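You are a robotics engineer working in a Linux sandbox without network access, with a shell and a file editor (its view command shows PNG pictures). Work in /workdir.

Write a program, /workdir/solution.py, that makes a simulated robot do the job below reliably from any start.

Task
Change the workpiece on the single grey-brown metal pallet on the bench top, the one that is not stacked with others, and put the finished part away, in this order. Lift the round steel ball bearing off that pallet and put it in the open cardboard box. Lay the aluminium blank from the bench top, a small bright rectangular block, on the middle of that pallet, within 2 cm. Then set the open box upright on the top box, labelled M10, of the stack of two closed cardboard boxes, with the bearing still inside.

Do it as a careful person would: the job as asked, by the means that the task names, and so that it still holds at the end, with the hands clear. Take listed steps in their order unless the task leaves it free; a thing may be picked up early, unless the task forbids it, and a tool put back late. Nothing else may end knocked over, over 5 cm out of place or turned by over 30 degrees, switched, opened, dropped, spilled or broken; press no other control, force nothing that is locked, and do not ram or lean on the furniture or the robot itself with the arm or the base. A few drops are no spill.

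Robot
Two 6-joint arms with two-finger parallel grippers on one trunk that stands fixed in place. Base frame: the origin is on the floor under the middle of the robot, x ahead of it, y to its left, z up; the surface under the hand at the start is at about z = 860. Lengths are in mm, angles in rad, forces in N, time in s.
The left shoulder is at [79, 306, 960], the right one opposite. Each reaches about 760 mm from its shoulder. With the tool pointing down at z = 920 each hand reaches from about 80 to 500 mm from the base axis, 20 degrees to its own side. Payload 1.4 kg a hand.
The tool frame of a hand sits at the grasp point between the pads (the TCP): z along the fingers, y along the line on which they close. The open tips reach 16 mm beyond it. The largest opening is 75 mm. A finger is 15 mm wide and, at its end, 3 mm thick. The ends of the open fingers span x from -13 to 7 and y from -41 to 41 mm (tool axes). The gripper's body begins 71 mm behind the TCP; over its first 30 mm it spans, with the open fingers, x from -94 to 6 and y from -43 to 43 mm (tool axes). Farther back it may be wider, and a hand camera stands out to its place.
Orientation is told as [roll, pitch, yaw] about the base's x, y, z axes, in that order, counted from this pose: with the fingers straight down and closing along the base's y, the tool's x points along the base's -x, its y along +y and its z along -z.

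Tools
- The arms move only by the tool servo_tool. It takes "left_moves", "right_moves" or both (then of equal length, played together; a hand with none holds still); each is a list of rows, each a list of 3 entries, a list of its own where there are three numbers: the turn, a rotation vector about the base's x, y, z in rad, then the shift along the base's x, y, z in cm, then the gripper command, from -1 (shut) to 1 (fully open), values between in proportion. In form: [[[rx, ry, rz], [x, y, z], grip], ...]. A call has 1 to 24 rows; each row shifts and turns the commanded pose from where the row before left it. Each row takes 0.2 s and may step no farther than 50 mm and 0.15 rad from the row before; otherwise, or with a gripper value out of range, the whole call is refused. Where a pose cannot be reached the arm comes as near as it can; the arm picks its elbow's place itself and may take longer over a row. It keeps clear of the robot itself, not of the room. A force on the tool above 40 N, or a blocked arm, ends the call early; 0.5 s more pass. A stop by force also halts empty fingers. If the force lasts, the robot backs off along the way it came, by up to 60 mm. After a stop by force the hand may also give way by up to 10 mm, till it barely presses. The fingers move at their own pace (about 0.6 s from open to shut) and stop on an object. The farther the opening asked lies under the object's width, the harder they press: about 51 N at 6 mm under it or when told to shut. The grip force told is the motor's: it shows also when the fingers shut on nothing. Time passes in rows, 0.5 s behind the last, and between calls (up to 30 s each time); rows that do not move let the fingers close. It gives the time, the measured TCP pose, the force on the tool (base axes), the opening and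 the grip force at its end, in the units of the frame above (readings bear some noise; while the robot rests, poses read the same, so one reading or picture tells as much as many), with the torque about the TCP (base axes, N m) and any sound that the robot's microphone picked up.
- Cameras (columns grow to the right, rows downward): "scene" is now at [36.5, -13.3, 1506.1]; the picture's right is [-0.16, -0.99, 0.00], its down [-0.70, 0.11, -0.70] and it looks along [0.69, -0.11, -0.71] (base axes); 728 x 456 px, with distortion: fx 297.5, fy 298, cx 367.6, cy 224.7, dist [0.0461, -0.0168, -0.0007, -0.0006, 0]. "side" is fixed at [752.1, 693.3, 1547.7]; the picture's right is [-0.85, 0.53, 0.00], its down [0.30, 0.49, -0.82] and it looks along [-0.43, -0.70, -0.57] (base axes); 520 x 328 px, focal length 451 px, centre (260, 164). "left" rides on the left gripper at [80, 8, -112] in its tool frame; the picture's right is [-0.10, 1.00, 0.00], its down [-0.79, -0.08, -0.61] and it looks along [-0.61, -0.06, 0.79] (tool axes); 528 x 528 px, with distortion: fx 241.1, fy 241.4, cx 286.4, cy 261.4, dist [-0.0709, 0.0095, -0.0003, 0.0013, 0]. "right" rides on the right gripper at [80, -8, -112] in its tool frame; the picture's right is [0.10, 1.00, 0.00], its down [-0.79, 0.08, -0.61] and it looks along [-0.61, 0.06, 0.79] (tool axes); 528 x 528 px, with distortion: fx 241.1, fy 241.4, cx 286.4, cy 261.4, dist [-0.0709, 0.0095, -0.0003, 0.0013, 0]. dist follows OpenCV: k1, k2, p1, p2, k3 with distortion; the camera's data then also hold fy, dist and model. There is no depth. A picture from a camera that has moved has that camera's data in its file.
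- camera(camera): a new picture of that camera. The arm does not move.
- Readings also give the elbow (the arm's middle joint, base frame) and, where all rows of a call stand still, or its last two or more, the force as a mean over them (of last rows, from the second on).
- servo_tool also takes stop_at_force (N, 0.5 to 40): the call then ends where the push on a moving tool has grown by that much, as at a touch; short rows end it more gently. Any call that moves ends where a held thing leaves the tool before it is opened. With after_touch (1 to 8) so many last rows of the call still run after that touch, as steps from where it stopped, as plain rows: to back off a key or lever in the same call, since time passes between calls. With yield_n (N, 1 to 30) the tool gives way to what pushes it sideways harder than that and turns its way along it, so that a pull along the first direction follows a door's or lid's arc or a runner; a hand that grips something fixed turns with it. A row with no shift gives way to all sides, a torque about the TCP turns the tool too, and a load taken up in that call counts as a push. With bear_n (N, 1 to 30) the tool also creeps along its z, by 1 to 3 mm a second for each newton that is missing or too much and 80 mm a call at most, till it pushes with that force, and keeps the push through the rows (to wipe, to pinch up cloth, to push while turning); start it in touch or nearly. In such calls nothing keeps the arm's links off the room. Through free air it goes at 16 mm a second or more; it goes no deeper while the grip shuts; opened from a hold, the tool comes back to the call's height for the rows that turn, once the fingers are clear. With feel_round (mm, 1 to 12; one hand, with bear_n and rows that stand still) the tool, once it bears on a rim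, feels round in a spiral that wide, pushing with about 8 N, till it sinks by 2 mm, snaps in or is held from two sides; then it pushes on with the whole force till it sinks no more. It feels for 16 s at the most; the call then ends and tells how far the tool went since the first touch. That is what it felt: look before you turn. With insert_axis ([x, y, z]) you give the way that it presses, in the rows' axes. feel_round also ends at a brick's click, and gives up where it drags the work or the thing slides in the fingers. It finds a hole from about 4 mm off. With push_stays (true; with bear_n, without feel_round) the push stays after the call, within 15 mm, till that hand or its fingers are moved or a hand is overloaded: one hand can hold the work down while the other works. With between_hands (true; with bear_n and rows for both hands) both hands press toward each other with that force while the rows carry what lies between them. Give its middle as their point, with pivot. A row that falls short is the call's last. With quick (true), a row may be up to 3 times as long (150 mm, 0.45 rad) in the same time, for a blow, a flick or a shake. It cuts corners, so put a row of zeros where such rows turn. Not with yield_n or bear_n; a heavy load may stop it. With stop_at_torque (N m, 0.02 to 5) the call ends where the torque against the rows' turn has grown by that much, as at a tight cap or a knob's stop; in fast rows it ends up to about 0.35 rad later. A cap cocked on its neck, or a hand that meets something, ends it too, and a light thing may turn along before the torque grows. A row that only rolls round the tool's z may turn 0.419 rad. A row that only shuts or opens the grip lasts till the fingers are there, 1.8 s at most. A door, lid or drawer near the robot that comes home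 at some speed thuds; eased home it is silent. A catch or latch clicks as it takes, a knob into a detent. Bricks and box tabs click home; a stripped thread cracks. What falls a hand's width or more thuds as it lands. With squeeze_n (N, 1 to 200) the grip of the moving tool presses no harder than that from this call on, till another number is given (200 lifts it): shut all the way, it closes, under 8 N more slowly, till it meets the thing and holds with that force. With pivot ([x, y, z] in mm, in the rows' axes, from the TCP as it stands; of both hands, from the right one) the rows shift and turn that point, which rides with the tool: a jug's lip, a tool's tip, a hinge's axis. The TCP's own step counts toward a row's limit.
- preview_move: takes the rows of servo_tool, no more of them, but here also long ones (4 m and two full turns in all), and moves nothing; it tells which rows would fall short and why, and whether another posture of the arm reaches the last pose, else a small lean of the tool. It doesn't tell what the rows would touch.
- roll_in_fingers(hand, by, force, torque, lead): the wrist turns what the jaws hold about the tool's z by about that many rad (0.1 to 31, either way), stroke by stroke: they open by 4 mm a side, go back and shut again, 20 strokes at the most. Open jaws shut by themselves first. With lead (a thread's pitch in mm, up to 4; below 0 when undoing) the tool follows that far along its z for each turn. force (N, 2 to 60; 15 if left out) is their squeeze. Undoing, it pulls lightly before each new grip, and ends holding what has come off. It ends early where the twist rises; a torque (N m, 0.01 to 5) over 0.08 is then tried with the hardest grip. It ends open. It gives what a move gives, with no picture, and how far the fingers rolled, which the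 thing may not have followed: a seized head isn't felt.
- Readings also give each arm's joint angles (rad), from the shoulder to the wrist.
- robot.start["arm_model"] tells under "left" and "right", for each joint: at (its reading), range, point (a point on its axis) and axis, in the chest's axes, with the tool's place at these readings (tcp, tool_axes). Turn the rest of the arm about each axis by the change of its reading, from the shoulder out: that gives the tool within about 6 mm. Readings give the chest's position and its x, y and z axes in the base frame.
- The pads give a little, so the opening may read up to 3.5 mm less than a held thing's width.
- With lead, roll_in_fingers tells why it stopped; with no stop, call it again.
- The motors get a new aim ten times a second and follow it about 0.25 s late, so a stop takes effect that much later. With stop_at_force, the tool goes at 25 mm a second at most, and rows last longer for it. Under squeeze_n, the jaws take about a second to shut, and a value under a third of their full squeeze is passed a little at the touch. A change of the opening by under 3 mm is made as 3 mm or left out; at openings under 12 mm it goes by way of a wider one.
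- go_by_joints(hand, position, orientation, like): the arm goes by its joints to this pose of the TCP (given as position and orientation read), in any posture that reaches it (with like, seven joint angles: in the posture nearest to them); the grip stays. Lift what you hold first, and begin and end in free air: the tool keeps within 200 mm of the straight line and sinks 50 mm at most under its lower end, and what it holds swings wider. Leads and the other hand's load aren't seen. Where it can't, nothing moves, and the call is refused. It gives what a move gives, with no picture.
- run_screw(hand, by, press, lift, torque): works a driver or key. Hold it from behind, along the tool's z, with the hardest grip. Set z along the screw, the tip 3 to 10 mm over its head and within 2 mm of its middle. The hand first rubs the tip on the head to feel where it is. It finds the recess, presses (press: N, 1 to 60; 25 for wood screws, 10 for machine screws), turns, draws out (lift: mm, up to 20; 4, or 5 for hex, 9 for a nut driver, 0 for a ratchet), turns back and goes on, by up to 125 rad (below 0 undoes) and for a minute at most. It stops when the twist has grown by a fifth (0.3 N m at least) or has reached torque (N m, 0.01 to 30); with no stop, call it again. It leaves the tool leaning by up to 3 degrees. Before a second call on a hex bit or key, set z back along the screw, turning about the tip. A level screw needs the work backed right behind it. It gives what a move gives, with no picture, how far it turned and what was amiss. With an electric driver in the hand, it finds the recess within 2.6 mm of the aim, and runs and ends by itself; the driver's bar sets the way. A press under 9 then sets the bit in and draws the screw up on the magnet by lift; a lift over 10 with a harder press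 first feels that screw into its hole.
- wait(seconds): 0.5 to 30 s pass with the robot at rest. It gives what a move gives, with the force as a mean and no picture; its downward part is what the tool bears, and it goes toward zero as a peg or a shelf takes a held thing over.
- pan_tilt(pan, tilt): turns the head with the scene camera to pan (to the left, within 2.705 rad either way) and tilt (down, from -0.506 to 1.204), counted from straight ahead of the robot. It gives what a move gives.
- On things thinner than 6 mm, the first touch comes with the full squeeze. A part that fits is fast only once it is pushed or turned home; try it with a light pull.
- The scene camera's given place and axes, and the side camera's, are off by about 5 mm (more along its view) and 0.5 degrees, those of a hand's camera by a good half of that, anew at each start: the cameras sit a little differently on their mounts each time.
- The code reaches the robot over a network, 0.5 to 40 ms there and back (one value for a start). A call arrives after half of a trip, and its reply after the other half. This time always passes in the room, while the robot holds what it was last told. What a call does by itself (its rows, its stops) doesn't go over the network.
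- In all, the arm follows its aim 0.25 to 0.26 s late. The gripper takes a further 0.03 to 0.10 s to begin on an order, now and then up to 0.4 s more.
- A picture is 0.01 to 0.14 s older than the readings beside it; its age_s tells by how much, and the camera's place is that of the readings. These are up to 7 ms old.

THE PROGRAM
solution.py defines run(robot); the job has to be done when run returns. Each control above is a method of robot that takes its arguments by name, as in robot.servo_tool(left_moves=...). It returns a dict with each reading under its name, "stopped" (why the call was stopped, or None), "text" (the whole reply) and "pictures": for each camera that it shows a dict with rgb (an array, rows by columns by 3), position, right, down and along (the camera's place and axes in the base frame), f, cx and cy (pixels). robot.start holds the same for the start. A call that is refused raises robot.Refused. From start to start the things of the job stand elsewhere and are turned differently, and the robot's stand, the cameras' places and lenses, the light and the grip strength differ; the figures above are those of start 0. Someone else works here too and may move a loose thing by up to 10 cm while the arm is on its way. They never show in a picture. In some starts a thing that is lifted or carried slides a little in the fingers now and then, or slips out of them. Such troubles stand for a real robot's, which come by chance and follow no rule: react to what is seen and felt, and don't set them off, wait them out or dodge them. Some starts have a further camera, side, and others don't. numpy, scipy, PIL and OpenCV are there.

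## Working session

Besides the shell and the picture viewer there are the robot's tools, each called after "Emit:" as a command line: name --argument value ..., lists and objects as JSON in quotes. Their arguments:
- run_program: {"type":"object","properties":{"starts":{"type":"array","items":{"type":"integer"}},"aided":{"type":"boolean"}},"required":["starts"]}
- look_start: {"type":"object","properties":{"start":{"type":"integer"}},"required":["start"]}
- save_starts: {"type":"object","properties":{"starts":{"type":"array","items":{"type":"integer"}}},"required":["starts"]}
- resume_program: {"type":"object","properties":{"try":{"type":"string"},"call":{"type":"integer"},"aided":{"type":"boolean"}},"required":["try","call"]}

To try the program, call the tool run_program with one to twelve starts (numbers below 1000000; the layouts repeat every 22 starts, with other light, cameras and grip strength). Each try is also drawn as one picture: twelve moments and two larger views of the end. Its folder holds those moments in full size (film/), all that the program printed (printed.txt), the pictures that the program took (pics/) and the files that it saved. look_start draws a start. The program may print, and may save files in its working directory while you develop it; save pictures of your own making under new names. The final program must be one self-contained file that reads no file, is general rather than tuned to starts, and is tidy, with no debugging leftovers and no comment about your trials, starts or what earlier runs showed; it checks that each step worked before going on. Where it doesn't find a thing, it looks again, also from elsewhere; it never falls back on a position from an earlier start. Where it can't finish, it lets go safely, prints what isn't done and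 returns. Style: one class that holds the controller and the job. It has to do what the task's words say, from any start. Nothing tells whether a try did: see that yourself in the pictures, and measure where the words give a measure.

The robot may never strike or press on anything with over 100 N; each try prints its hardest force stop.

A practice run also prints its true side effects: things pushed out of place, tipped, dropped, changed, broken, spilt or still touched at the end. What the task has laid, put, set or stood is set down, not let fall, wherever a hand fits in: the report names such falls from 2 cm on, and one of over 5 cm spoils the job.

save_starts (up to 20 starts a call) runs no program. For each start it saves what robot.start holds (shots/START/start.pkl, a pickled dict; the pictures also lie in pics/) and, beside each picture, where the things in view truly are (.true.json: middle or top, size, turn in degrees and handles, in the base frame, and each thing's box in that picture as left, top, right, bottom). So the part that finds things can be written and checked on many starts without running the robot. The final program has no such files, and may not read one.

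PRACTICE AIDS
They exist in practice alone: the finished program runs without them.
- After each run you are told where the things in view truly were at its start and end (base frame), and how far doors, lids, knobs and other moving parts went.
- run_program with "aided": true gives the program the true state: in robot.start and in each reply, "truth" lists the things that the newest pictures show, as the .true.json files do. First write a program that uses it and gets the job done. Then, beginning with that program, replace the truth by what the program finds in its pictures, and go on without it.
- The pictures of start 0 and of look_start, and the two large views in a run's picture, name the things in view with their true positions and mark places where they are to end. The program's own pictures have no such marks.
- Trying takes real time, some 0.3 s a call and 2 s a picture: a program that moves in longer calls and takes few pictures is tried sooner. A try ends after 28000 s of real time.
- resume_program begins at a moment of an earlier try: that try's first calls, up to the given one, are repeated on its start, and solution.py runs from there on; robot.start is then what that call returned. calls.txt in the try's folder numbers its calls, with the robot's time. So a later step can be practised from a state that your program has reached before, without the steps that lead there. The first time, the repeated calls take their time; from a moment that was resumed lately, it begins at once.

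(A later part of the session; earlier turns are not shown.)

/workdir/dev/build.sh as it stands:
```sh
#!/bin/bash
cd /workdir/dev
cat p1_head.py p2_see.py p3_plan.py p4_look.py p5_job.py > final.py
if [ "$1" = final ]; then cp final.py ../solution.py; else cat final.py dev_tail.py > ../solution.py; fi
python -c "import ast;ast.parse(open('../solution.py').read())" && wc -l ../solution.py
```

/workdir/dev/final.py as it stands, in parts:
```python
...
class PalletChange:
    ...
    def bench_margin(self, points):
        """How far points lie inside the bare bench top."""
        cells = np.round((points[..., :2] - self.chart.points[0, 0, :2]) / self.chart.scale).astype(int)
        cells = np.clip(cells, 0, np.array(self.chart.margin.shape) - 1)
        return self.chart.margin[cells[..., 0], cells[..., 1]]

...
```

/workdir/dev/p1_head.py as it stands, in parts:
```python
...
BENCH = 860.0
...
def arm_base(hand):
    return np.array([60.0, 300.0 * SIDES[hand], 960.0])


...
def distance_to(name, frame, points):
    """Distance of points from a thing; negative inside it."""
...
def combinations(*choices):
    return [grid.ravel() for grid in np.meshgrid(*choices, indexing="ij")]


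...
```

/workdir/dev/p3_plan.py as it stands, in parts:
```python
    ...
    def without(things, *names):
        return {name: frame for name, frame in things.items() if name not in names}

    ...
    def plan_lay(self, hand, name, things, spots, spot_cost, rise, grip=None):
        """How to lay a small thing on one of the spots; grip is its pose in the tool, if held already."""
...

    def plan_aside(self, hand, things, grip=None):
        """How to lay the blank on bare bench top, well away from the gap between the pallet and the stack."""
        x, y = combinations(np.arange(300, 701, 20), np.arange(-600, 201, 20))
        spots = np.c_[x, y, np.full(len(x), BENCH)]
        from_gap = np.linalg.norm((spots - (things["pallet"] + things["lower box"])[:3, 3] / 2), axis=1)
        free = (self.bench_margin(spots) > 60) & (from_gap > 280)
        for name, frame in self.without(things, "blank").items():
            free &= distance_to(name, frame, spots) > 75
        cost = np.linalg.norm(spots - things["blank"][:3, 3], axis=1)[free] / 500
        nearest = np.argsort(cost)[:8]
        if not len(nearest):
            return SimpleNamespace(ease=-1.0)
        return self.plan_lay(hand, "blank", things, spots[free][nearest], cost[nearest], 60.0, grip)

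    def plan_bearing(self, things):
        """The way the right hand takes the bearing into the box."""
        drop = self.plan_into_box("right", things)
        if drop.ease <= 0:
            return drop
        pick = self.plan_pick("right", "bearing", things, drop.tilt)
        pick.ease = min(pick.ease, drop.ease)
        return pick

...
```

```bash
cd /workdir/dev; cat p4_look.py
```

```text
    # ------------------------------------------------------------------ looking

    def support_of(self, name, frame=None):
        """What a thing rests on, by its known pose or by this one; None if on nothing."""
        frame = self.things.get(name) if frame is None else frame
        if frame is None:
            return None
        for support, height in self.resting_heights(name).items():
            if abs(frame[2, 3] - height) < 3.5:
                if support not in self.things:
                    return support
                local = inward(self.things[support], frame[None, :3, 3])[0]
                if np.all(np.abs(local[:2]) < np.array(SIZES[support][:2]) / 2):
                    return support
        return None

    def resting_heights(self, name):
        """What a thing may rest on, with the height of its foot there."""
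        if name == "top box":
            return {"stack": BENCH + SIZES["lower box"][2]}
        supports = {"bearing": ("box", "pallet"), "blank": ("box", "pallet"), "box": ("top box",)}.get(name, ())
        heights = {support: self.things[support][2, 3] + (WALL if support == "box" else SIZES[support][2])
                   for support in supports if support in self.things}
        return {**heights, "bench": BENCH}

    def confirm(self, view):
        """Fit the known things to a picture; the names of those that it shows where they were expected."""
        eye = self.camera_pose(view)
        names = [name for name in self.things if len(self.visible_edges(view, eye, self.things, [name])[0]) > 4]
        while names:
            found = self.fit(view, names)
            if not found:
                break
            poor = [name for name in names if found.share[name] < GOOD_FIT]
            if not poor:
                self.accept(found)
                return {name for name in names if found.length[name] > 30}
            worst = min(found.share[name] for name in poor)
            names = [name for name in names if name not in poor or found.share[name] > worst + 0.15]
        return set()

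    def find(self, view, name):
        """Search a picture for a thing wherever it may rest; where it isn't found, nothing changes."""
        things, covariance = dict(self.things), self.covariance.copy()
        best, best_worth = None, LEAST_WORTH[name]
        for support, foot in self.resting_heights(name).items():
            region = (self.things[support][:2, 3], (300, 300)) if support in things and name != "box" else WORK_AREA
            for score, frame in self.candidates(view, name, foot, region):
                if score + 1 > best_worth and self.support_of(name, frame) == support:
                    self.suppose(name, frame)
                    found = self.fit(view, [name])
                    if found and found.share[name] > GOOD_FIT and score + found.share[name] > best_worth:
                        best, best_worth = frame, score + found.share[name]
        self.things, self.covariance = things, covariance
        if best is not None:
            contents = self.contents() if name == "box" else {}
            self.suppose(name, best)
            self.accept(self.fit(view, [name]))
            for inside, place in contents.items():
                self.suppose(inside, self.things["box"] @ place)
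        return best is not None

    def contents(self):
        """The things in the open box, with their poses in it."""
        return {name: np.linalg.inv(self.things["box"]) @ frame
                for name, frame in self.things.items() if self.support_of(name) == "box"}

    def find_lower_box(self, view):
        """The lower box lies under the top box, turned as the picture shows best."""
        def share(frame):
            self.suppose("lower box", frame, spin=10 * DEG)
            found = self.fit(view, ["lower box"])
            return found.share["lower box"] if found else 0
        under = raised(self.things["top box"], -SIZES["lower box"][2])
        self.suppose("lower box", max(under @ pose((0, 0, 0), turn(2, np.arange(0, 180, 30) * DEG)), key=share))
        self.confirm(view)

    def look(self, camera, *wanted):
        """Refine what is known from a new picture and search it for wanted things; the names of all seen."""
        view = self.view = self.take_view(camera)
        carried = {held.name: hand for hand, held in self.held.items() if held}
        for name in self.without(self.things, *carried):
            self.loosen(name, np.multiply(RESTLESS, 1 if name in wanted else 0.3))
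        seen = self.confirm(view)
        for name in wanted:
            if name not in seen and name not in carried and self.find(view, name):
                seen |= {name} | self.confirm(view)
        for name, hand in carried.items():
            if name in seen:
                self.held[hand].grip = np.linalg.inv(self.true_pose(hand)) @ self.things[name]
            else:
                self.carry_along(hand)
        return seen

    def survey(self):
        """Find all things anew with the head; look from elsewhere for what is missing."""
        for name, frame in list(self.things.items()):
            self.suppose(name, frame, 5.0, 2 * DEG)
        missing = [name for name in SIZES if name != "lower box"]
        for number, (pan, tilt) in enumerate(HEAD_VIEWS):
            self.readings.update(self.robot.pan_tilt(pan=pan, tilt=tilt))
            missing = self.still_missing("scene", missing)
            if "top box" in self.things and "lower box" not in self.things:
                self.find_lower_box(self.view)
            if not number:
                self.chart_bench(self.view)
            if not missing:
                return
        for hand in ("right", "left"):
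            self.travel(hand, LOOKOUTS[hand])
            missing = self.still_missing(hand, missing)
            if missing and "box" in self.things and "box" not in missing:
                self.travel(hand, self.plan_peer(hand, raised(self.things["box"], SIZES["box"][2])))
                missing = self.still_missing(hand, missing)
            self.park(hand)
            if not missing:
                return
        self.things = self.without(self.things, *missing)
        raise Setback("cannot find the " + " or the ".join(missing))

    def still_missing(self, camera, names):
        """Look for these things; those that are neither seen nor known to be hidden by the open box."""
        seen = self.look(camera, *names)
        return [name for name in names
                if name not in seen and self.support_of(name) != "box" and name != self.support_of("box")]

    def chart_bench(self, view):
        """Note for each place how far it is from the bench's edge and from clutter; stains and shadows don't count."""
        top = self.top_view(view, BENCH, WORK_AREA, 4.0)
        slope = np.hypot(*(cv2.Sobel(top.light, cv2.CV_32F, dx, 1 - dx) for dx in (0, 1))) / 8 / top.scale
        known = self.hidden(top.points.reshape(-1, 3) + (0, 0, 1), self.camera_pose(view), self.things)
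        from_known = ndimage.distance_transform_edt(~known.reshape(slope.shape)) * top.scale
        odd = (slope > 0.012) | (np.abs(top.warmth - self.bench_tone(view)[1]) > 0.3) | ~top.shown
        patches, count = ndimage.label(odd & (from_known > 12), np.ones((3, 3)))
        clutter = (np.bincount(patches.ravel()) > 30) & (ndimage.maximum(from_known, patches, range(count + 1)) > 55)
        patches, _ = ndimage.label((patches == 0) | ~clutter[patches])
        top.margin = ndimage.distance_transform_edt(patches == np.bincount(patches[patches > 0]).argmax()) * top.scale
        self.chart = top

    def bench_margin(self, points):
        """How far points lie inside the bare bench top."""
        cells = np.round((points[..., :2] - self.chart.points[0, 0, :2]) / self.chart.scale).astype(int)
        cells = np.clip(cells, 0, np.array(self.chart.margin.shape) - 1)
        return self.chart.margin[cells[..., 0], cells[..., 1]]

    def gauge(self, hand):
        """Learn the errors of an arm and its camera from a look over the bench from high up."""
        for part in ("joints", "drift", "mount"):
            self.forget(f"{hand} {part}", FIRST_SPREAD[part])
        self.travel(hand, LOOKOUTS[hand])
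        if not any(len(self.look(hand)) > 2 for _ in range(3)):
            raise Setback(f"the {hand} hand's camera doesn't make out the things")
        self.gauged.add(hand)

    # ------------------------------------------------------------------ moving

    def servo(self, hand, steps):
        """Play steps, each a shift and a turn, with the grip as it was last set."""
        grip = 2 * self.opening[hand] / FULL_OPENING - 1
        for first in range(0, len(steps), 24):
            part = np.array(steps[first:first + 24])
            rows = [[step[3:].tolist(), (step[:3] / 10).tolist(), grip] for step in part]
            self.readings.update(self.robot.servo_tool(**{hand + "_moves": rows}))
            travelled = np.linalg.norm(part * (1, 1, 1, 150, 150, 150), axis=1).sum()
            self.loosen(hand + " drift", np.multiply(DRIFT, np.sqrt(0.03 + travelled / 200)))
            if self.held[hand]:
                self.carry_along(hand)
            if self.readings["stopped"]:
                raise Setback(f"the {hand} hand was stopped: {self.readings['stopped']}")

    def move(self, hand, way, pace):
        """Take the tool through these poses, by at most pace mm to a row."""
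        reads = [self.read_pose(hand)] + [self.reading_for(hand, tool) for tool in way]
        steps = []
        for start, end in zip(reads, reads[1:]):
            step = difference(start, end)
            count = int(max(np.linalg.norm(step[:3]), 300 * np.linalg.norm(step[3:])) / pace) + 1
            steps += [step / count] * count
        self.servo(hand, steps)

    def settle(self, hand, target, tolerance=2.0):
        """Make up for what the soft joints leave undone."""
        for number in range(4):
            miss = difference(self.true_pose(hand), target)
            off = max(np.linalg.norm(miss[:3]), 90 * np.linalg.norm(miss[3:]))
            if off < tolerance or number == 3:
                break
            self.move(hand, [target], SLOW)
        if off > 14:
            raise Setback(f"the {hand} hand stays {off:.0f} mm off its aim")

    def reach(self, hand, target, tolerance=2.0):
        self.move(hand, [target], SLOW)
        self.settle(hand, target, tolerance)

    def travel(self, hand, goal):
        self.move(hand, self.route(hand, goal), STEADY if self.held[hand] else BRISK)
        self.settle(hand, goal, 6.0)

    def set_opening(self, hand, opening):
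        self.opening[hand] = min(opening, FULL_OPENING)
        self.servo(hand, [np.zeros(6)])

    def width(self, hand):
        return self.readings[hand + "_gripper_width"]

    def withdraw(self, hand):
        """Leave the work by the way that was noted on going in."""
        way, self.way_out[hand] = self.way_out[hand], []
        if way:
            self.move(hand, way, SLOW)
            self.settle(hand, way[-1], 7.0)

    def park(self, hand):
        self.withdraw(hand)
        if np.linalg.norm(difference(self.read_pose(hand), PARKS[hand])[:3]) > 40:
            self.move(hand, self.route(hand, PARKS[hand]), BRISK)

    def lower_till_rest(self, hand, expected, deepest):
        """Sink in small steps till the tool no longer follows; above the expected height, make sure of it."""
        heights = [self.true_pose(hand)[2, 3]]
        while heights[-1] > deepest:
            self.servo(hand, [np.array([0, 0, -3.0, 0, 0, 0])])
            heights.append(self.true_pose(hand)[2, 3])
            steps = 2 if heights[-1] < expected + 5 else 4
            if len(heights) > steps and heights[-1 - steps] - heights[-1] < 1.1 * steps:
                return True
        return False
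```

```bash
cd /workdir/dev; cat p5_job.py dev_tail.py
```

```text
    # ------------------------------------------------------------------ handling things

    def watch(self, hand, name):
        """Look at a thing with a hand's camera; it has to be about where it was thought to be."""
        before = self.things[name]
        if name not in self.look(hand, name):
            self.gauged.discard(hand)
            raise Setback(f"the {hand} hand doesn't see the {name}")
        if np.linalg.norm((self.things[name] - before)[:3, 3]) > 22 or (
                name != "bearing" and not near(before, self.things[name], 22.0, 12 * DEG)):
            raise Setback(f"the {name} isn't where it was")

    def approach(self, hand, name, stages):
        """Go through tool poses that are meant for a thing as it is known now, and look again at each."""
        stages = np.linalg.inv(self.things[name]) @ np.array(stages)
        self.travel(hand, self.things[name] @ stages[0])
        self.watch(hand, name)
        for number, stage in enumerate(stages):
            self.way_out[hand] = list(self.things[name] @ stages[:number][::-1])
            for _ in range(3):
                if near(self.true_pose(hand), self.things[name] @ stage, 3.5, 2 * DEG):
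                    break
                self.reach(hand, self.things[name] @ stage)
                self.watch(hand, name)

    def grasp(self, hand, name, width):
        """Shut the fingers on a thing and note how it sits in them."""
        self.set_opening(hand, 0.0)
        if not max(width - 5, 0.8) < self.width(hand) < width + 4:
            self.set_opening(hand, width + 25)
            raise Setback(f"the fingers didn't shut on the {name}")
        contents = self.contents() if name == "box" else {}
        self.things = self.without(self.things, *contents)
        self.held[hand] = SimpleNamespace(
            name=name, width=self.width(hand), contents=contents, home=self.things[name],
            grip=np.linalg.inv(self.true_pose(hand)) @ self.things[name])

    def holds(self, hand):
        return self.width(hand) > 0.35 * self.held[hand].width

    def check_hold(self, hand, *wanted):
        """See that the hand still holds its thing, and how; the head helps with the box."""
        name = self.held[hand].name
        seen = self.look(hand)
        if name == "box":
            seen |= self.look("scene", *wanted)
        if not self.holds(hand) or (name == "box" and name not in seen):
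            raise Setback(f"the {name} isn't in the hand as it was")

    def release(self, hand):
        """Open the fingers; what they held is taken to rest on what is under it."""
        held, self.held[hand] = self.held[hand], None
        self.set_opening(hand, {"box": WALL_OPENING, "bearing": held.width + 13}.get(held.name, FULL_OPENING))
        frame = self.things[held.name]
        rests = [raised(frame, foot - frame[2, 3]) for foot in self.resting_heights(held.name).values()]
        self.suppose(held.name, next(rest for rest in rests if self.support_of(held.name, rest)), 5.0, 3 * DEG)
        for name, place in held.contents.items():
            self.suppose(name, self.things[held.name] @ place, 5.0, 3 * DEG)

    def set_down(self, hand, frame, foot):
        """Bring the held thing to this pose, lower it till it rests at the height foot, let go and withdraw."""
        held = self.held[hand]
        target = frame @ np.linalg.inv(held.grip)
        lowest = np.r_[outward(frame, BODIES[held.name]), outward(target, [TIP])][:, 2].min()
        target = raised(target, foot - lowest)
        self.reach(hand, raised(target, 18.0))
        self.move(hand, [raised(target, 6.0)], SLOW)
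        if not self.lower_till_rest(hand, target[2, 3], target[2, 3] - 14):
            raise Setback(f"the {held.name} finds no rest where it should")
        self.release(hand)
        if held.name == "box":
            self.way_out[hand] = [backed_off(target, 25.0, 12.0), backed_off(target, 55.0, 45.0)]
        self.withdraw(hand)

    def pick(self, name, plan):
        """Take the bearing or the blank with the right hand and lift it clear."""
        if plan.ease <= 0:
            raise Setback(f"the {name} cannot be reached")
        self.set_opening("right", plan.opening)
        self.approach("right", name, line(plan.above, plan.at, 3))
        self.grasp("right", name, plan.width)
        self.withdraw("right")
        self.check_hold("right")

    def lay(self, onto, planner):
        """Lay what the right hand holds on the bench, on the pallet or in the box, and see that it is there."""
        held, mark = self.held["right"], "box" if onto == "box" else "pallet"
        for _ in range(3):
            grip = held.grip
            plan = planner("right", self.things, grip)
            if plan.ease <= 0:
                raise Setback(f"the {onto} cannot be reached with the {held.name}")
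            spot = np.linalg.inv(self.things[mark]) @ plan.at @ grip
            self.approach("right", mark, [plan.above])
            if near(grip, held.grip, 4.0, 6 * DEG):
                break
        self.way_out["right"] = [self.true_pose("right")]
        self.set_down("right", self.things[mark] @ spot, self.resting_heights(held.name)[onto])
        self.check_rest("right", held.name, onto)

    def check_rest(self, hand, name, support):
        """See that a thing rests on its support; where it isn't seen, it has to be found anew."""
        if name not in self.look(hand, name):
            self.things = self.without(self.things, name)
        if self.support_of(name) != support:
            raise Setback(f"the {name} isn't seen to rest on the {support}")

    def carry_box(self, hand, onto, goal):
        """Carry the held box to the goal, which is given in the frame of what it is to stand on, and set it down."""
        for leg in range(5):
            self.check_hold(hand, *{onto} & set(self.things))
            frame = self.things.get(onto, np.eye(4)) @ goal
            if leg and near(self.things["box"], raised(frame, 25.0), 15.0, 5 * DEG):
                return self.set_down(hand, frame, frame[2, 3])
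            way = self.carry_way(hand, self.things, np.linalg.inv(self.held[hand].grip), frame)
            if not way:
                break
            if way[1][2, 3] > way[0][2, 3] + 60:
                way.pop()
            self.move(hand, way, STEADY)
            self.settle(hand, way[-1], 5.0)
        raise Setback("there is no free way for the box")

    def move_box(self, plan, onto):
        """Take the open box by a wall and set it down upright, on the bench or on the top box."""
        if plan.ease <= 0:
            raise Setback(f"the box cannot be taken to the {onto}")
        hand, contents = plan.hand, self.contents()
        goal = np.linalg.inv(self.things.get(onto, np.eye(4))) @ plan.goal
        at = self.things["box"] @ plan.grip
        self.set_opening(hand, WALL_OPENING)
        self.approach(hand, "box", [backed_off(at, 62.0, 35.0), at])
        self.grasp(hand, "box", WALL)
        self.way_out[hand] = []
        lifted = raised(self.true_pose(hand), 20.0)
        self.move(hand, [lifted], SLOW)
        self.settle(hand, lifted, 6.0)
        self.carry_box(hand, onto, goal)
        self.check_rest(hand, "box", onto)
        for name in contents:
            self.check_rest(hand, name, "box")

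    def put_back(self, hand):
        """Set the held thing down where it was taken from."""
        held = self.held[hand]
        self.withdraw(hand)
        if held.name == "box":
            return self.carry_box(hand, "bench", held.home)
        self.way_out[hand] = [backed_off(held.home @ np.linalg.inv(held.grip), 70.0, 15.0)]
        self.travel(hand, self.way_out[hand][0])
        self.set_down(hand, held.home, held.home[2, 3])

    def free_hand(self, hand):
        """Put back what the hand still holds, or else let it down where it is, and get clear."""
        if self.held[hand] and self.holds(hand):
            try:
                self.put_back(hand)
            except Setback as setback:
                print("Setback:", setback)
        held = self.held[hand]
        if held:
            if self.holds(hand):
                self.lower_till_rest(hand, BENCH, BENCH)
            held.contents = {}
            self.release(hand)
            self.way_out[hand] = [backed_off(self.true_pose(hand), 50.0, 25.0)]
        self.withdraw(hand)

    # ------------------------------------------------------------------ the job

    def open_steps(self):
        """The steps that aren't done, in their order."""
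        placed = self.support_of("blank") == "pallet" and np.linalg.norm(
            (self.things["blank"] - self.things["pallet"])[:2, 3]) < 12
        done = {BEARING_STEP: self.support_of("bearing") == "box", BLANK_STEP: placed,
                BOX_STEP: self.support_of("box") == "top box"}
        return [step for step in done if not done[step]]

    def make_room(self, steps):
        """Where the open box stands badly for these steps, move it, or first the blank that is in its way."""
        ease = self.ease_of(self.things, steps)
        if ease > 0.75 - 0.25 * self.shifts:
            return False
        shift = self.plan_shift(self.things, steps, ease + 0.1)
        ease = shift.worth if shift else ease
        if ease < 0.7 and BEARING_STEP in steps and self.support_of("blank") == "bench":
            aside = self.plan_blank(self.things, self.plan_aside)
            rest = [step for step in steps if step != BLANK_STEP]
            if aside.ease > 0.3 and self.plan_shift(self.without(self.things, "blank"), rest, ease + 0.15):
                self.pick("blank", aside)
                self.lay("bench", self.plan_aside)
                return True
        if shift:
            self.move_box(shift, "bench")
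            self.shifts += 1
        return bool(shift)

    def work(self):
        """Look over the bench and do the next step; True when none is left."""
        self.survey()
        steps = self.open_steps()
        if not steps:
            return True
        for hand in [hand for hand in SIDES if hand not in self.gauged]:
            self.gauge(hand)
            self.park(hand)
        if self.make_room(steps):
            return False
        if steps[0] == BEARING_STEP:
            self.pick("bearing", self.plan_bearing(self.things))
            self.lay("box", self.plan_into_box)
        elif steps[0] == BLANK_STEP:
            self.pick("blank", self.plan_blank(self.things))
            self.lay("pallet", self.plan_onto_pallet)
        else:
            self.move_box(self.plan_stacking(self.things), "top box")
        return False

    def run(self):
        for hand in SIDES:
            tool = self.read_pose(hand)
            self.move(hand, [raised(tool, max(BENCH + 140 - tool[2, 3], 0)), PARKS[hand]], BRISK)
        for left in reversed(range(ROUNDS)):
            try:
                for hand in SIDES:
                    self.free_hand(hand)
                    self.park(hand)
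                if not left or self.work():
                    break
            except (Setback, self.robot.Refused) as setback:
                print("Setback:", setback)
        steps = self.open_steps()
        print("Not done: " + ", ".join(steps) if steps else "The job is done.")


def run(robot):
    PalletChange(robot).run()


# ---- development only
import pickle, time, copy, traceback
np.set_printoptions(precision=1, suppress=True, linewidth=200)
NAMES = {'packing box': 'box', 'pallet': 'pallet', 'ball bearing': 'bearing', 'aluminium blank': 'blank'}


def truth_of(rep):
    out = {}
    for t in rep.get('truth') or []:
        n = NAMES.get(t['name']) or (t['name'] == 'stud box' and ('top box' if t['centre'][2] > 930 else 'lower box'))
        if n and not (n == 'pallet' and (t['centre'][1] < -480 or t['centre'][0] > 700)):
            out[n] = t
    return out


class Logged:
    def __init__(s, robot):
        s.r = robot; s.start = robot.start; s.Refused = robot.Refused; s.log = []; s.truth = {}

    def __getattr__(s, name):
        def call(**k):
            rep = getattr(s.r, name)(**k)
            s.log.append((name, k, {a: b for a, b in rep.items() if a != 'pictures'}))
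            if name == 'camera':
                s.last_pic = rep; s.truth = truth_of(rep)
            return rep
        return call


class Dev(PalletChange):
    def __init__(s, robot):
        super().__init__(robot); s.notes = open('notes.txt', 'w'); s.snaps = []

    def note(s, *a):
        print('%3d %5.1f' % (len(s.robot.log), s.readings['clock']), *a, file=s.notes, flush=True)

    def state(s):
        return copy.deepcopy({k: getattr(s, k) for k in ('things', 'held', 'opening', 'errors', 'covariance', 'way_out', 'gauged', 'shifts')} | {'readings': {k: v for k, v in s.readings.items() if k != 'pictures'}})

    def fit(s, view, names):
        f = super().fit(view, names)
        s.fits.append(' '.join('%s %.2f/%d' % (n[:3], f.share[n], f.length[n]) for n in f.share if f.length[n]) if f else 'none')
        return f
    fits = []

    def look(s, camera, *wanted):
        st = s.state(); s.fits = []; t = time.process_time()
        seen = super().look(camera, *wanted); miss = [n for n in wanted if n not in seen]
        s.snaps.append(dict(call=len(s.robot.log), camera=camera, wanted=wanted, before=st, after=s.state(), rep=s.robot.last_pic))
        err = ''
        for n, tr in s.robot.truth.items():
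            if n in s.things:
                e = outward(s.things[n], [(-9 * (n == 'pallet'), 0, SIZES[n][2] / 2)])[0] - tr['centre']
                if (n in wanted and len(wanted) < 3) or np.abs(e).max() > 16 or any(h and h.name == n for h in s.held.values()):
                    err += ' %s%s' % (n[:3], e.round().astype(int)) + (' tilt %.0f/%.0f' % (tilt_of(s.things[n]) / DEG, tr['tilt']) if tr.get('tilt', 0) > 1.5 or tilt_of(s.things[n]) > 1.5 * DEG else '')
        s.note('look', camera, wanted, 'MISS %s' % miss if miss else '', '|', ' ; '.join(s.fits[-4:] if len(s.fits) < 7 else ['%d fits' % len(s.fits), s.fits[-1]]), '|', err, '%.1fs' % (time.process_time() - t))
        return seen

    def servo(s, hand, steps):
        a = s.true_pose(hand)
        try:
            super().servo(hand, steps)
        finally:
            b = s.true_pose(hand)
            s.note('   servo', hand[0], len(steps), 'ask', np.sum(steps, 0)[:3], 'got', difference(a, b)[:3], 'at', b[:3, 3], 'tilt %.0f' % (tilt_of(b) / DEG), 'F', np.array(s.readings[hand + '_ft_force']), 'w', s.width(hand), s.readings['stopped'] or '')


def traced(name):
    def method(s, *a, **k):
        s.note(name.upper(), *[x for x in a if isinstance(x, (str, int, float))])
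        try:
            return getattr(PalletChange, name)(s, *a, **k)
        except Setback as e:
            if not hasattr(e, 'told'):
                e.told = True; s.note('SETBACK', e)
            raise
    return method


for _n in 'pick lay move_box set_down grasp release put_back gauge work'.split():
    setattr(Dev, _n, traced(_n))


def run(robot):
    r = Logged(robot); J = Dev(r)
    try:
        J.run()
    except Exception:
        traceback.print_exc(); J.note(traceback.format_exc())
    finally:
        pickle.dump(dict(log=r.log, snaps=J.snaps), open('log.pkl', 'wb'))
```

```bash
cd /workdir/dev; sed -n 30,140p p2_see.py; cat t_plan.py; cat ../nt.sh; cat rp.py
```

```text
        self.covariance[slot, :] = self.covariance[:, slot] = 0
        self.covariance[slot, slot] = np.diag(np.square(spread))

    def loosen(self, name, spread):
        self.covariance[SLOT[name], SLOT[name]] += np.diag(np.square(spread))

    def suppose(self, name, frame, shift=12.0, spin=6 * DEG):
        """Take a thing to rest level at about this pose."""
        self.things[name] = pose(frame[:3, 3], turn(2, yaw_of(frame)))
        self.forget(name, (shift, shift, 0.4, 0.1 * DEG, 0.1 * DEG, 0.1 * DEG if name == "bearing" else spin))

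    def read_pose(self, hand):
        axes = Rotation.from_euler("xyz", self.readings[hand + "_orientation"]).as_matrix()
        return pose(self.readings[hand + "_position"], axes @ FINGERS_DOWN)

    def true_pose(self, hand, read=None, errors=None):
        """Where the tool really is when its pose reads so."""
        read = self.read_pose(hand) if read is None else read
        errors = errors or self.errors
        joints = inverse(hand, read)
        bend = difference(forward(hand, joints)[3], forward(hand, joints + errors[hand + " joints"])[3])
        return nudged(read, bend + errors[hand + " drift"])

    def reading_for(self, hand, target):
        """What the tool's pose has to read for the tool to be at target."""
        read = target
        for _ in range(4):
            read = nudged(read, difference(self.true_pose(hand, read), target))
        return read

    def joints_for(self, hand, tools):
        """The angles at which the joints really stand when the tool is at these poses."""
        drift = self.errors[hand + " drift"]
        back = Rotation.from_rotvec(-drift[3:]).as_matrix()
        return inverse(hand, pose(tools[..., :3, 3] - drift[:3], back @ tools[..., :3, :3]))

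    def sensitivity(self, frames_of, camera):
        """How the poses frames_of(errors) change with the errors of the head or of an arm."""
        frames = frames_of(self.errors)
        link = np.zeros((6 * len(frames), len(self.covariance)))
        for part in self.errors:
            if part.split()[0] == camera:
                for k, step in enumerate(1e-4 * np.eye(6)):
                    changed = frames_of({**self.errors, part: self.errors[part] + step})
                    link[:, SLOT[part].start + k] = np.concatenate(list(map(difference, frames, changed))) / 1e-4
        return link

    def carry_along(self, hand):
        """A held thing goes with the hand, is as uncertain as it, and may have slid between the pads."""
        held, tool = self.held[hand], self.true_pose(hand)
        frame = self.things[held.name] = tool @ held.grip
        link = np.eye(len(self.covariance))
        link[SLOT[held.name]] = self.sensitivity(lambda errors: [self.true_pose(hand, errors=errors) @ held.grip], hand)
        self.covariance = link @ self.covariance @ link.T
        slides = np.array([difference(frame, tool @ nudged(np.eye(4), step) @ held.grip) for step in np.diag(SLIDE)])
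        self.covariance[SLOT[held.name], SLOT[held.name]] += slides.T @ slides

    # ------------------------------------------------------------------ pictures

    def take_view(self, camera):
        picture = self.robot.camera(camera=camera)["pictures"][camera]
        light = np.log(cv2.GaussianBlur(picture["rgb"].astype(np.float32), (0, 0), 0.8) + 20)
        tones = np.dstack([light.mean(2), 1.5 * (light[..., 0] - light[..., 2])])
        axes = Rotation.from_matrix(np.array([picture["right"], picture["down"], picture["along"]]).T)
        view = SimpleNamespace(
            camera=camera, rgb=picture["rgb"], tones=tones,
            grain=float(np.median(np.linalg.norm(np.diff(tones, axis=1), axis=2))),
            given=pose(picture["position"], axes.as_matrix()),
            focal=np.array([picture["f"], picture.get("fy", picture["f"])]),
            centre=np.array([picture["cx"], picture["cy"]]),
            distortion=np.array(picture.get("dist", np.zeros(5)), float))
        view.covered = self.robot_mask(view)
        return view

    def camera_pose(self, view, errors=None):
        errors = errors or self.errors
        if view.camera not in SIDES:
            return view.given @ nudged(np.eye(4), errors["scene mount"])
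        mount = np.linalg.inv(self.read_pose(view.camera)) @ view.given
        return self.true_pose(view.camera, errors=errors) @ mount @ nudged(np.eye(4), errors[view.camera + " mount"])

    @staticmethod
    def project(view, eye, points):
        """Pixels of base-frame points for a camera at the pose eye."""
        local = (points - eye[:3, 3]) @ eye[:3, :3]
        depth = np.maximum(local[..., 2], 1e-3)
        x, y = local[..., 0] / depth, local[..., 1] / depth
        k1, k2, p1, p2, k3 = view.distortion
        r2 = np.minimum(x * x + y * y, 3.0)
        gain = 1 + r2 * (k1 + r2 * (k2 + r2 * k3))
        bent = np.stack([x * gain + 2 * p1 * x * y + p2 * (r2 + 2 * x * x),
                         y * gain + 2 * p2 * x * y + p1 * (r2 + 2 * y * y)], -1)
        return np.clip(bent * view.focal + view.centre, -5000, 5000)

    def robot_mask(self, view):
        """The pixels that the robot's own hands and arms cover."""
        mask = np.zeros(view.rgb.shape[:2], np.uint8)
        eye = self.camera_pose(view)
        for hand in SIDES:
            tool = self.true_pose(hand)
            for part in hand_sections(self.readings[hand + "_gripper_width"]):
                for near, far in zip(part, part[1:]):
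                    corners = outward(tool, np.r_[near, far])
                    corners = corners[inward(eye, corners)[:, 2] > 15]
                    if len(corners) > 2:
                        pixels = self.project(view, eye, corners).astype(np.int32)
                        cv2.fillConvexPoly(mask, cv2.convexHull(pixels), 1)
            if hand != view.camera:
                middles, radii = self.arm_balls(hand, tool)
                for pixel, local, radius in zip(self.project(view, eye, middles), inward(eye, middles), radii):
                    if local[2] > max(2 * radius, 0.5 * np.hypot(*local[:2])):
from rp import *
exec("def true_things"+open('t_find.py').read().split("def true_things")[1].split("if __name__")[0])
np.set_printoptions(precision=0,suppress=True,linewidth=170)
class Sim(PalletChange):
    def survey(s): pass
    def pick(s,name,plan):
        if plan.ease<=0: raise Setback('pick '+name)
        s.n=name; s.g=np.linalg.inv(plan.at)@s.things[name]; s.out+=' %s(%.1f t%d w%d'%(name[:3],plan.ease,plan.tilt/DEG,plan.width)
    def lay(s,onto,planner):
        p=planner('right',s.things,s.g)
        if p.ease<=0: raise Setback('lay')
        F=p.at@s.g; s.things[s.n]=pose((*F[:2,3],s.resting_heights(s.n)[onto]),turn(2,yaw_of(F))); s.out+='>%s %.1f)'%(onto if onto!='bench' else F[:2,3],p.ease)
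    def move_box(s,p,onto):
        if p.ease<=0: raise Setback('box')
        if not s.carry_way(p.hand,s.things,p.grip,p.goal): raise Setback('way')
        c=s.contents(); s.things['box']=p.goal
        for n in c: s.things[n]=p.goal@c[n]
        s.out+=' BOX(%s %.1f t%d d%d%s)'%(p.hand[0],p.ease,tilt_of(p.grip)/DEG,80-p.grip[2,3],p.goal[:2,3] if onto=='bench' else '')
def setup(s,drift):
    J=Sim(Fake(start(s))); T=true_things(s); J.things=T; edge=T['pallet'][0,3]-165; J.out=''; J.gauged=set(SIDES)
    T['lower box']=raised(T['top box'],-70)@pose((0,0,0),turn(2,np.pi/2))
    J.bench_margin=lambda p:p[...,0]-edge
    for h in SIDES: J.errors[h+' drift'][0]=drift
    return J,T
def play(J):
    try:
        for _ in range(8):
            if J.work(): return True
    except Setback as e: J.out+=' FAIL %s'%e
if __name__=='__main__':
  for s in map(int,sys.argv[2].split(',')) if len(sys.argv)>2 else range(22):
    J,T=setup(s,float(sys.argv[1])); t=time.time(); play(J)
    print(s,J.out,'%.0fs'%(time.time()-t),flush=True)
#!/bin/bash
# nt.sh RUN [from to] [all]
f=$(ls -d /workdir/runs/$1*|head -1)/notes.txt
awk -v a=${2:-0} -v b=${3:-9999} '$1>=a && $1<=b' $f | ( [ -n "$4" ] && cat || grep -v "servo" ) | sed 's/  */ /g; s/\[ /[/g' | cut -c1-190
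import sys,glob,pickle,time,copy
exec(compile(open('/workdir/dev/final.py').read(),'final.py','exec'))
sys.path.insert(0,'/workdir'); from lib0 import truth,start
from mont import mont
np.set_printoptions(precision=2,suppress=True,linewidth=170)
class Fake:
    def __init__(s,st): s.start=st; s.rep=st
    def camera(s,camera): return s.rep
def load(run_):
    d=sorted(glob.glob('/workdir/runs/%s*'%run_))[0]; return pickle.load(open(d+'/log.pkl','rb'))
def at(D,call,when='after'):
    sn=[s for s in D['snaps'] if s['call']==call][0]; st=copy.deepcopy(sn[when])
    rob=Fake(st['readings']); rob.rep=sn['rep']; J=PalletChange(rob)
    for k,v in st.items(): setattr(J,k,v)
    if 'head mount' in J.errors: J.errors={k.replace('head','scene'):v for k,v in J.errors.items()}
    return J,sn
def overlay(J,v,names=None):
    im=v.rgb[...,::-1].copy(); eye=J.camera_pose(v); fr=dict(J.things); names=list(names or J.things)
    if v.camera in SIDES: fr['fingers']=J.true_pose(v.camera); names=['fingers']+names
    if names:
      S,o=J.visible_edges(v,eye,fr,names)
      if len(S):
        m=J.match_edges(v,eye,S,3); tol=0.6+0.3*np.linalg.norm(m.pull,axis=1)
        for u,d,c,t in zip(J.project(v,eye,S[:,0]),m.miss,m.clarity,tol): cv2.circle(im,tuple((u*8).astype(int)),9,(0,255,0) if abs(d)<1.3*t and c>0 else (0,0,255),-1,cv2.LINE_AA,3)
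    cs,_=cv2.findContours(v.covered.astype(np.uint8),cv2.RETR_LIST,cv2.CHAIN_APPROX_NONE); cv2.drawContours(im,cs,-1,(255,200,0),1)
    return im
if __name__=='__main__':
    ims=[];labs=[]
    for a in sys.argv[3:]:
        r,cs=a.split(':'); D=load(r)
        for c in cs.split(','):
            J,sn=at(D,int(c)); ims.append(overlay(J,J.take_view(sn['camera']))); labs.append(r+':'+c)
    mont(ims,'/workdir/v/a.png',int(sys.argv[1]),float(sys.argv[2]),labels=labs)
```

```bash
cd /workdir/dev; python - <<'E'
import re
s=open('p3_plan.py').read()
old=s[s.index('    def plan_aside'):s.index('    def plan_bearing')]
new='''    def plan_aside(self, hand, things, grip=None):
        """How to lay the blank on bare bench top within easy reach, away from the gap between pallet and stack."""
        x, y = combinations(np.arange(300, 701, 20), np.arange(-600, 201, 20))
        spots = np.c_[x, y, np.full(len(x), BENCH)]
        from_gap = np.linalg.norm(spots - (things["pallet"] + things["lower box"])[:3, 3] / 2, axis=1)
        free = (self.bench_margin(spots) > 50) & (from_gap > 280)
        for name, frame in self.without(things, "blank").items():
            free &= distance_to(name, frame, spots) > 70
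        stretch = np.maximum(np.linalg.norm((spots - arm_base(hand))[:, :2], axis=1) - 470, 0)
        cost = (np.linalg.norm(spots - things["blank"][:3, 3], axis=1) / 500 + stretch / 100)[free]
        nearest = np.argsort(cost)[:8]
        if not len(nearest):
            return SimpleNamespace(ease=-1.0)
        return self.plan_lay(hand, "blank", things, spots[free][nearest], cost[nearest], 60.0, grip)

'''
s=s.replace(old,new); open('p3_plan.py','w').write(s)
E
./build.sh; (python t_plan.py -15 8,11,21 & python t_plan.py -15 14,16,13; wait)
```

```text
1553 ../solution.py
8  bla(1.0 t24 w60>[ 420. -400.] 1.0) BOX(l 1.0 t36 d26[496.   6.]) bea(1.0 t28 w52>box 1.0) bla(1.0 t16 w40>pallet 1.0) BOX(l 1.0 t40 d26) 23s
14  bla(1.0 t20 w40>[ 480. -440.] 1.0) BOX(l 0.9 t64 d14[520. -30.]) bea(1.0 t28 w52>box 1.0) bla(1.0 t28 w40>pallet 1.0) BOX(l 1.0 t48 d26) 37s
11  bla(1.0 t24 w40>[ 440. -400.] 1.0) BOX(l 1.0 t44 d26[496.   6.]) bea(1.0 t28 w52>box 1.0) bla(1.0 t20 w40>pallet 1.0) BOX(l 1.0 t40 d26) 18s
16  bla(1.0 t24 w40>[ 460. -440.] 1.0) BOX(l 1.0 t56 d14[544. -18.]) bea(0.8 t32 w52>box 0.9) bla(1.0 t28 w40>pallet 1.0) BOX(l 1.0 t48 d26) 26s
21  bla(0.5 t16 w40>[ 380. -440.] 1.0) BOX(l 1.0 t48 d26[496.   6.]) bea(1.0 t28 w52>box 1.0) bla(1.0 t24 w40>pallet 1.0) BOX(l 1.0 t36 d26) 24s
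13  BOX(l 0.5 t64 d14[568. -42.]) bea(0.8 t36 w52>box 0.8) bla(1.0 t32 w60>pallet 1.0) BOX(l 0.9 t51 d26) 27s
```

Emit:
run_program --starts '[13,8,11,14,16,21]' --aided true

```text
start 13: the program ran to its end; ended at 235 s after 171 calls; force stops 0; side effects: none; picture: runs/009_start13/film.png
truly, at the start (base frame, mm): ball bearing middle [570.0, -270.0, 899.0], turned 0.0 degrees; packing box middle [713.0, 18.0, 900.0], turned 91.0 degrees; aluminium blank middle [432.0, -89.0, 870.0], turned 106.0 degrees; pallet middle [561.0, -270.0, 876.0], turned 0.0 degrees; stud box middle [580.0, 270.0, 965.0], turned 0.0 degrees; stud box middle [580.0, 270.0, 895.0], turned 90.0 degrees; dowel pin middle [720.0, -305.0, 895.0], turned 0.0 degrees; dowel pin middle [720.0, -350.0, 895.0], turned 0.0 degrees; dowel block middle [720.0, -350.0, 875.0], turned -90.0 degrees; middle bench drawer middle [583.0, -50.0, 711.0], slid to 0.0 (shut 0.0, open 380.0); dowel pin middle [750.0, -250.0, 887.0], turned 0.0 degrees; left bench drawer middle [583.0, 503.0, 711.0], slid to 0.0 (shut 0.0, open 380.0); right bench drawer middle [583.0, -603.0, 711.0], slid to 0.0 (shut 0.0, open 380.0); job card middle [740.0, -580.0, 860.0], turned -90.0 degrees
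truly, at the end (base frame, mm): ball bearing middle [582.0, 306.0, 1011.0], turned 103.0 degrees; packing box middle [581.0, 274.0, 1040.0], turned -179.0 degrees; aluminium blank middle [573.0, -270.0, 902.0], turned 92.0 degrees; pallet middle [561.0, -270.0, 876.0], turned 0.0 degrees; stud box middle [580.0, 270.0, 965.0], turned 0.0 degrees
truly, parts that move: middle bench drawer slides from 0 (shut) to 380 (open) mm: 0 at the start, 0 to 0 on the way, 0 at the end; left bench drawer slides from 0 (shut) to 380 (open) mm: 0 at the start, 0 to 0 on the way, 0 at the end; right bench drawer slides from 0 (shut) to 380 (open) mm: 0 at the start, 0 to 0 on the way, 0 at the end; heater switch turns from 0 (shut) to 90 (open) degrees: 0 at the start, 0 to 0 on the way, 0 at the end; gauge lifting handle slides from 0 (shut) to 42 (open) mm: -0 at the start, -0 to -0 on the way, -0 at the end; cell stop button slides from 0 (shut) to 6 (open) mm: 0 at the start, 0 to 0 on the way, 0 at the end; reset button slides from 0 (shut) to 4 (open) mm: -0 at the start, -0 to -0 on the way, -0 at the end
Setback: the bearing isn't seen to rest on the box
The job is done.

start 8: the program ran to its end; ended at 294 s after 209 calls; force stops 0; side effects: none; picture: runs/009_start8/film.png
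truly, at the start (base frame, mm): ball bearing middle [520.0, -220.0, 899.0], turned 0.0 degrees; packing box middle [614.0, 98.0, 900.0], turned -166.0 degrees; aluminium blank middle [417.0, -12.0, 870.0], turned 122.0 degrees; pallet middle [511.0, -220.0, 876.0], turned 0.0 degrees; stud box middle [530.0, 320.0, 965.0], turned 0.0 degrees; stud box middle [530.0, 320.0, 895.0], turned 90.0 degrees; dowel pin middle [670.0, -300.0, 895.0], turned 0.0 degrees; dowel block middle [670.0, -300.0, 875.0], turned -90.0 degrees; dowel pin middle [670.0, -255.0, 895.0], turned 0.0 degrees; right bench drawer middle [533.0, -553.0, 711.0], slid to 0.0 (shut 0.0, open 380.0); left bench drawer middle [533.0, 553.0, 711.0], slid to 0.0 (shut 0.0, open 380.0); dowel pin middle [700.0, -200.0, 887.0], turned 0.0 degrees; middle bench drawer middle [533.0, 0.0, 711.0], slid to 0.0 (shut 0.0, open 380.0); job card middle [690.0, -530.0, 860.0], turned -90.0 degrees
truly, at the end (base frame, mm): ball bearing middle [528.0, 375.0, 1011.0], turned 76.0 degrees; packing box middle [533.0, 325.0, 1040.0], turned -180.0 degrees; aluminium blank middle [525.0, -220.0, 902.0], turned 101.0 degrees; pallet middle [511.0, -220.0, 876.0], turned 0.0 degrees; stud box middle [530.0, 320.0, 965.0], turned 0.0 degrees; stud box middle [530.0, 320.0, 895.0], turned 90.0 degrees
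truly, parts that move: right bench drawer slides from 0 (shut) to 380 (open) mm: 0 at the start, 0 to 0 on the way, 0 at the end; left bench drawer slides from 0 (shut) to 380 (open) mm: 0 at the start, 0 to 0 on the way, 0 at the end; middle bench drawer slides from 0 (shut) to 380 (open) mm: 0 at the start, 0 to 0 on the way, 0 at the end; heater switch turns from 0 (shut) to 90 (open) degrees: 0 at the start, 0 to 0 on the way, 0 at the end; cell stop button slides from 0 (shut) to 6 (open) mm: 0 at the start, 0 to 0 on the way, 0 at the end; reset button slides from 0 (shut) to 4 (open) mm: -0 at the start, -0 to -0 on the way, -0 at the end; gauge lifting handle slides from 0 (shut) to 42 (open) mm: -0 at the start, -0 to -0 on the way, -0 at the end
Setback: the right hand was stopped: stopped in row 6 (right hand): the held thing left the tool; the commanded pose is now the measured one
Setback: the right hand was stopped: stopped in row 6 (right hand): the held thing left the tool; the commanded pose is now the measured one
Setback: the right hand was stopped: stopped in row 5 (right hand): the held thing left the tool; the commanded pose is now the measured one
The job is done.

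start 11: the program ran to its end; ended at 269 s after 200 calls; force stops 0; side effects: none; picture: runs/009_start11/film.png
truly, at the start (base frame, mm): ball bearing middle [520.0, -220.0, 899.0], turned 0.0 degrees; packing box middle [620.0, 47.0, 900.0], turned 13.0 degrees; aluminium blank middle [437.0, -11.0, 870.0], turned 155.0 degrees; pallet middle [511.0, -220.0, 876.0], turned 0.0 degrees; stud box middle [530.0, 320.0, 965.0], turned 0.0 degrees; stud box middle [530.0, 320.0, 895.0], turned 90.0 degrees; dowel pin middle [670.0, -300.0, 895.0], turned 0.0 degrees; dowel block middle [670.0, -300.0, 875.0], turned -90.0 degrees; dowel pin middle [670.0, -255.0, 895.0], turned 0.0 degrees; left bench drawer middle [533.0, 553.0, 711.0], slid to 0.0 (shut 0.0, open 380.0); right bench drawer middle [533.0, -553.0, 711.0], slid to 0.0 (shut 0.0, open 380.0); dowel pin middle [700.0, -200.0, 887.0], turned 0.0 degrees; middle bench drawer middle [533.0, 0.0, 711.0], slid to 0.0 (shut 0.0, open 380.0)
truly, at the end (base frame, mm): ball bearing middle [529.0, 316.0, 1011.0], turned 93.0 degrees; packing box middle [530.0, 322.0, 1040.0], turned -180.0 degrees; aluminium blank middle [522.0, -219.0, 902.0], turned -171.0 degrees; pallet middle [511.0, -220.0, 876.0], turned 0.0 degrees; stud box middle [530.0, 320.0, 965.0], turned 0.0 degrees; stud box middle [530.0, 320.0, 895.0], turned 90.0 degrees
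truly, parts that move: left bench drawer slides from 0 (shut) to 380 (open) mm: 0 at the start, 0 to 0 on the way, 0 at the end; right bench drawer slides from 0 (shut) to 380 (open) mm: 0 at the start, 0 to 0 on the way, 0 at the end; middle bench drawer slides from 0 (shut) to 380 (open) mm: 0 at the start, 0 to 0 on the way, 0 at the end; heater switch turns from 0 (shut) to 90 (open) degrees: 0 at the start, 0 to 0 on the way, 0 at the end; gauge lifting handle slides from 0 (shut) to 42 (open) mm: -0 at the start, -0 to -0 on the way, -0 at the end
The job is done.

start 14: the program ran to its end; ended at 283 s after 205 calls; force stops 0; side effects: none; picture: runs/009_start14/film.png
truly, at the start (base frame, mm): ball bearing middle [570.0, -270.0, 899.0], turned 0.0 degrees; packing box middle [677.0, -8.0, 900.0], turned -158.0 degrees; aluminium blank middle [494.0, -93.0, 870.0], turned 18.0 degrees; pallet middle [561.0, -270.0, 876.0], turned 0.0 degrees; stud box middle [580.0, 270.0, 965.0], turned 0.0 degrees; stud box middle [580.0, 270.0, 895.0], turned 90.0 degrees; dowel pin middle [720.0, -305.0, 895.0], turned 0.0 degrees; dowel pin middle [720.0, -350.0, 895.0], turned 0.0 degrees; dowel block middle [720.0, -350.0, 875.0], turned -90.0 degrees; dowel pin middle [750.0, -250.0, 887.0], turned 0.0 degrees; middle bench drawer middle [583.0, -50.0, 711.0], slid to 0.0 (shut 0.0, open 380.0); left bench drawer middle [583.0, 503.0, 711.0], slid to 0.0 (shut 0.0, open 380.0); right bench drawer middle [583.0, -603.0, 711.0], slid to 0.0 (shut 0.0, open 380.0); job card middle [740.0, -580.0, 860.0], turned -90.0 degrees
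truly, at the end (base frame, mm): ball bearing middle [574.0, 264.0, 1011.0], turned 97.0 degrees; packing box middle [575.0, 270.0, 1040.0], turned 2.0 degrees; aluminium blank middle [570.0, -269.0, 902.0], turned 3.0 degrees; pallet middle [561.0, -270.0, 876.0], turned 0.0 degrees; stud box middle [583.0, 270.0, 965.0], turned 0.0 degrees
truly, parts that move: middle bench drawer slides from 0 (shut) to 380 (open) mm: 0 at the start, 0 to 0 on the way, 0 at the end; left bench drawer slides from 0 (shut) to 380 (open) mm: 0 at the start, 0 to 0 on the way, 0 at the end; right bench drawer slides from 0 (shut) to 380 (open) mm: 0 at the start, 0 to 0 on the way, 0 at the end; heater switch turns from 0 (shut) to 90 (open) degrees: 0 at the start, 0 to 0 on the way, 0 at the end; gauge lifting handle slides from 0 (shut) to 42 (open) mm: -0 at the start, -0 to -0 on the way, -0 at the end
The job is done.

start 16: the program ran to its end; ended at 250 s after 189 calls; force stops 0; side effects: none; picture: runs/009_start16/film.png
truly, at the start (base frame, mm): ball bearing middle [570.0, -270.0, 899.0], turned 0.0 degrees; packing box middle [647.0, 11.0, 900.0], turned 16.0 degrees; aluminium blank middle [441.0, -50.0, 870.0], turned 68.0 degrees; pallet middle [561.0, -270.0, 876.0], turned 0.0 degrees; stud box middle [580.0, 270.0, 965.0], turned 0.0 degrees; stud box middle [580.0, 270.0, 895.0], turned 90.0 degrees; dowel pin middle [720.0, -305.0, 895.0], turned 0.0 degrees; dowel pin middle [720.0, -350.0, 895.0], turned 0.0 degrees; dowel block middle [720.0, -350.0, 875.0], turned -90.0 degrees; middle bench drawer middle [583.0, -50.0, 711.0], slid to 0.0 (shut 0.0, open 380.0); dowel pin middle [750.0, -250.0, 887.0], turned 0.0 degrees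; left bench drawer middle [583.0, 503.0, 711.0], slid to 0.0 (shut 0.0, open 380.0); right bench drawer middle [583.0, -603.0, 711.0], slid to 0.0 (shut 0.0, open 380.0); job card middle [740.0, -580.0, 860.0], turned -90.0 degrees
truly, at the end (base frame, mm): ball bearing middle [577.0, 266.0, 1011.0], turned 91.0 degrees; packing box middle [577.0, 271.0, 1040.0], turned 180.0 degrees; aluminium blank middle [559.0, -268.0, 902.0], turned 94.0 degrees; pallet middle [561.0, -270.0, 876.0], turned 0.0 degrees; stud box middle [580.0, 270.0, 965.0], turned 0.0 degrees
truly, parts that move: middle bench drawer slides from 0 (shut) to 380 (open) mm: 0 at the start, 0 to 0 on the way, 0 at the end; left bench drawer slides from 0 (shut) to 380 (open) mm: 0 at the start, 0 to 0 on the way, 0 at the end; right bench drawer slides from 0 (shut) to 380 (open) mm: 0 at the start, 0 to 0 on the way, 0 at the end; heater switch turns from 0 (shut) to 90 (open) degrees: 0 at the start, 0 to 0 on the way, 0 at the end; gauge lifting handle slides from 0 (shut) to 42 (open) mm: -0 at the start, -0 to -0 on the way, -0 at the end
Setback: the bearing isn't seen to rest on the box
The job is done.

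start 21: the program ran to its end; ended at 268 s after 187 calls; force stops 0; side effects: none; picture: runs/009_start21/film.png
truly, at the start (base frame, mm): ball bearing middle [470.0, -270.0, 899.0], turned 0.0 degrees; packing box middle [550.0, 59.0, 900.0], turned -2.0 degrees; aluminium blank middle [436.0, -121.0, 870.0], turned -63.0 degrees; pallet middle [461.0, -270.0, 876.0], turned 0.0 degrees; stud box middle [480.0, 270.0, 965.0], turned 0.0 degrees; dowel pin middle [620.0, -305.0, 895.0], turned 0.0 degrees; dowel pin middle [620.0, -350.0, 895.0], turned 0.0 degrees; dowel block middle [620.0, -350.0, 875.0], turned -90.0 degrees; stud box middle [480.0, 270.0, 895.0], turned 90.0 degrees; dowel pin middle [650.0, -250.0, 887.0], turned 0.0 degrees; middle bench drawer middle [483.0, -50.0, 711.0], slid to 0.0 (shut 0.0, open 380.0); right bench drawer middle [483.0, -603.0, 711.0], slid to 0.0 (shut 0.0, open 380.0); left bench drawer middle [483.0, 503.0, 711.0], slid to 0.0 (shut 0.0, open 380.0); job card middle [640.0, -580.0, 860.0], turned -90.0 degrees; oil pad tin middle [750.0, -340.0, 869.0], turned -90.0 degrees
truly, at the end (base frame, mm): ball bearing middle [482.0, 268.0, 1011.0], turned 77.0 degrees; packing box middle [481.0, 272.0, 1040.0], turned 1.0 degrees; aluminium blank middle [472.0, -267.0, 902.0], turned 4.0 degrees; pallet middle [461.0, -270.0, 876.0], turned 0.0 degrees; stud box middle [480.0, 270.0, 965.0], turned 0.0 degrees; stud box middle [480.0, 270.0, 895.0], turned 90.0 degrees
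truly, parts that move: middle bench drawer slides from 0 (shut) to 380 (open) mm: 0 at the start, 0 to 0 on the way, 0 at the end; right bench drawer slides from 0 (shut) to 380 (open) mm: 0 at the start, 0 to 0 on the way, 0 at the end; left bench drawer slides from 0 (shut) to 380 (open) mm: 0 at the start, 0 to 0 on the way, 0 at the end; heater switch turns from 0 (shut) to 90 (open) degrees: 0 at the start, 0 to 0 on the way, 0 at the end; cell stop button slides from 0 (shut) to 6 (open) mm: 0 at the start, 0 to 0 on the way, 0 at the end; gauge lifting handle slides from 0 (shut) to 42 (open) mm: -0 at the start, -0 to -0 on the way, -0 at the end
Setback: the left hand doesn't see the box
The job is done.
```

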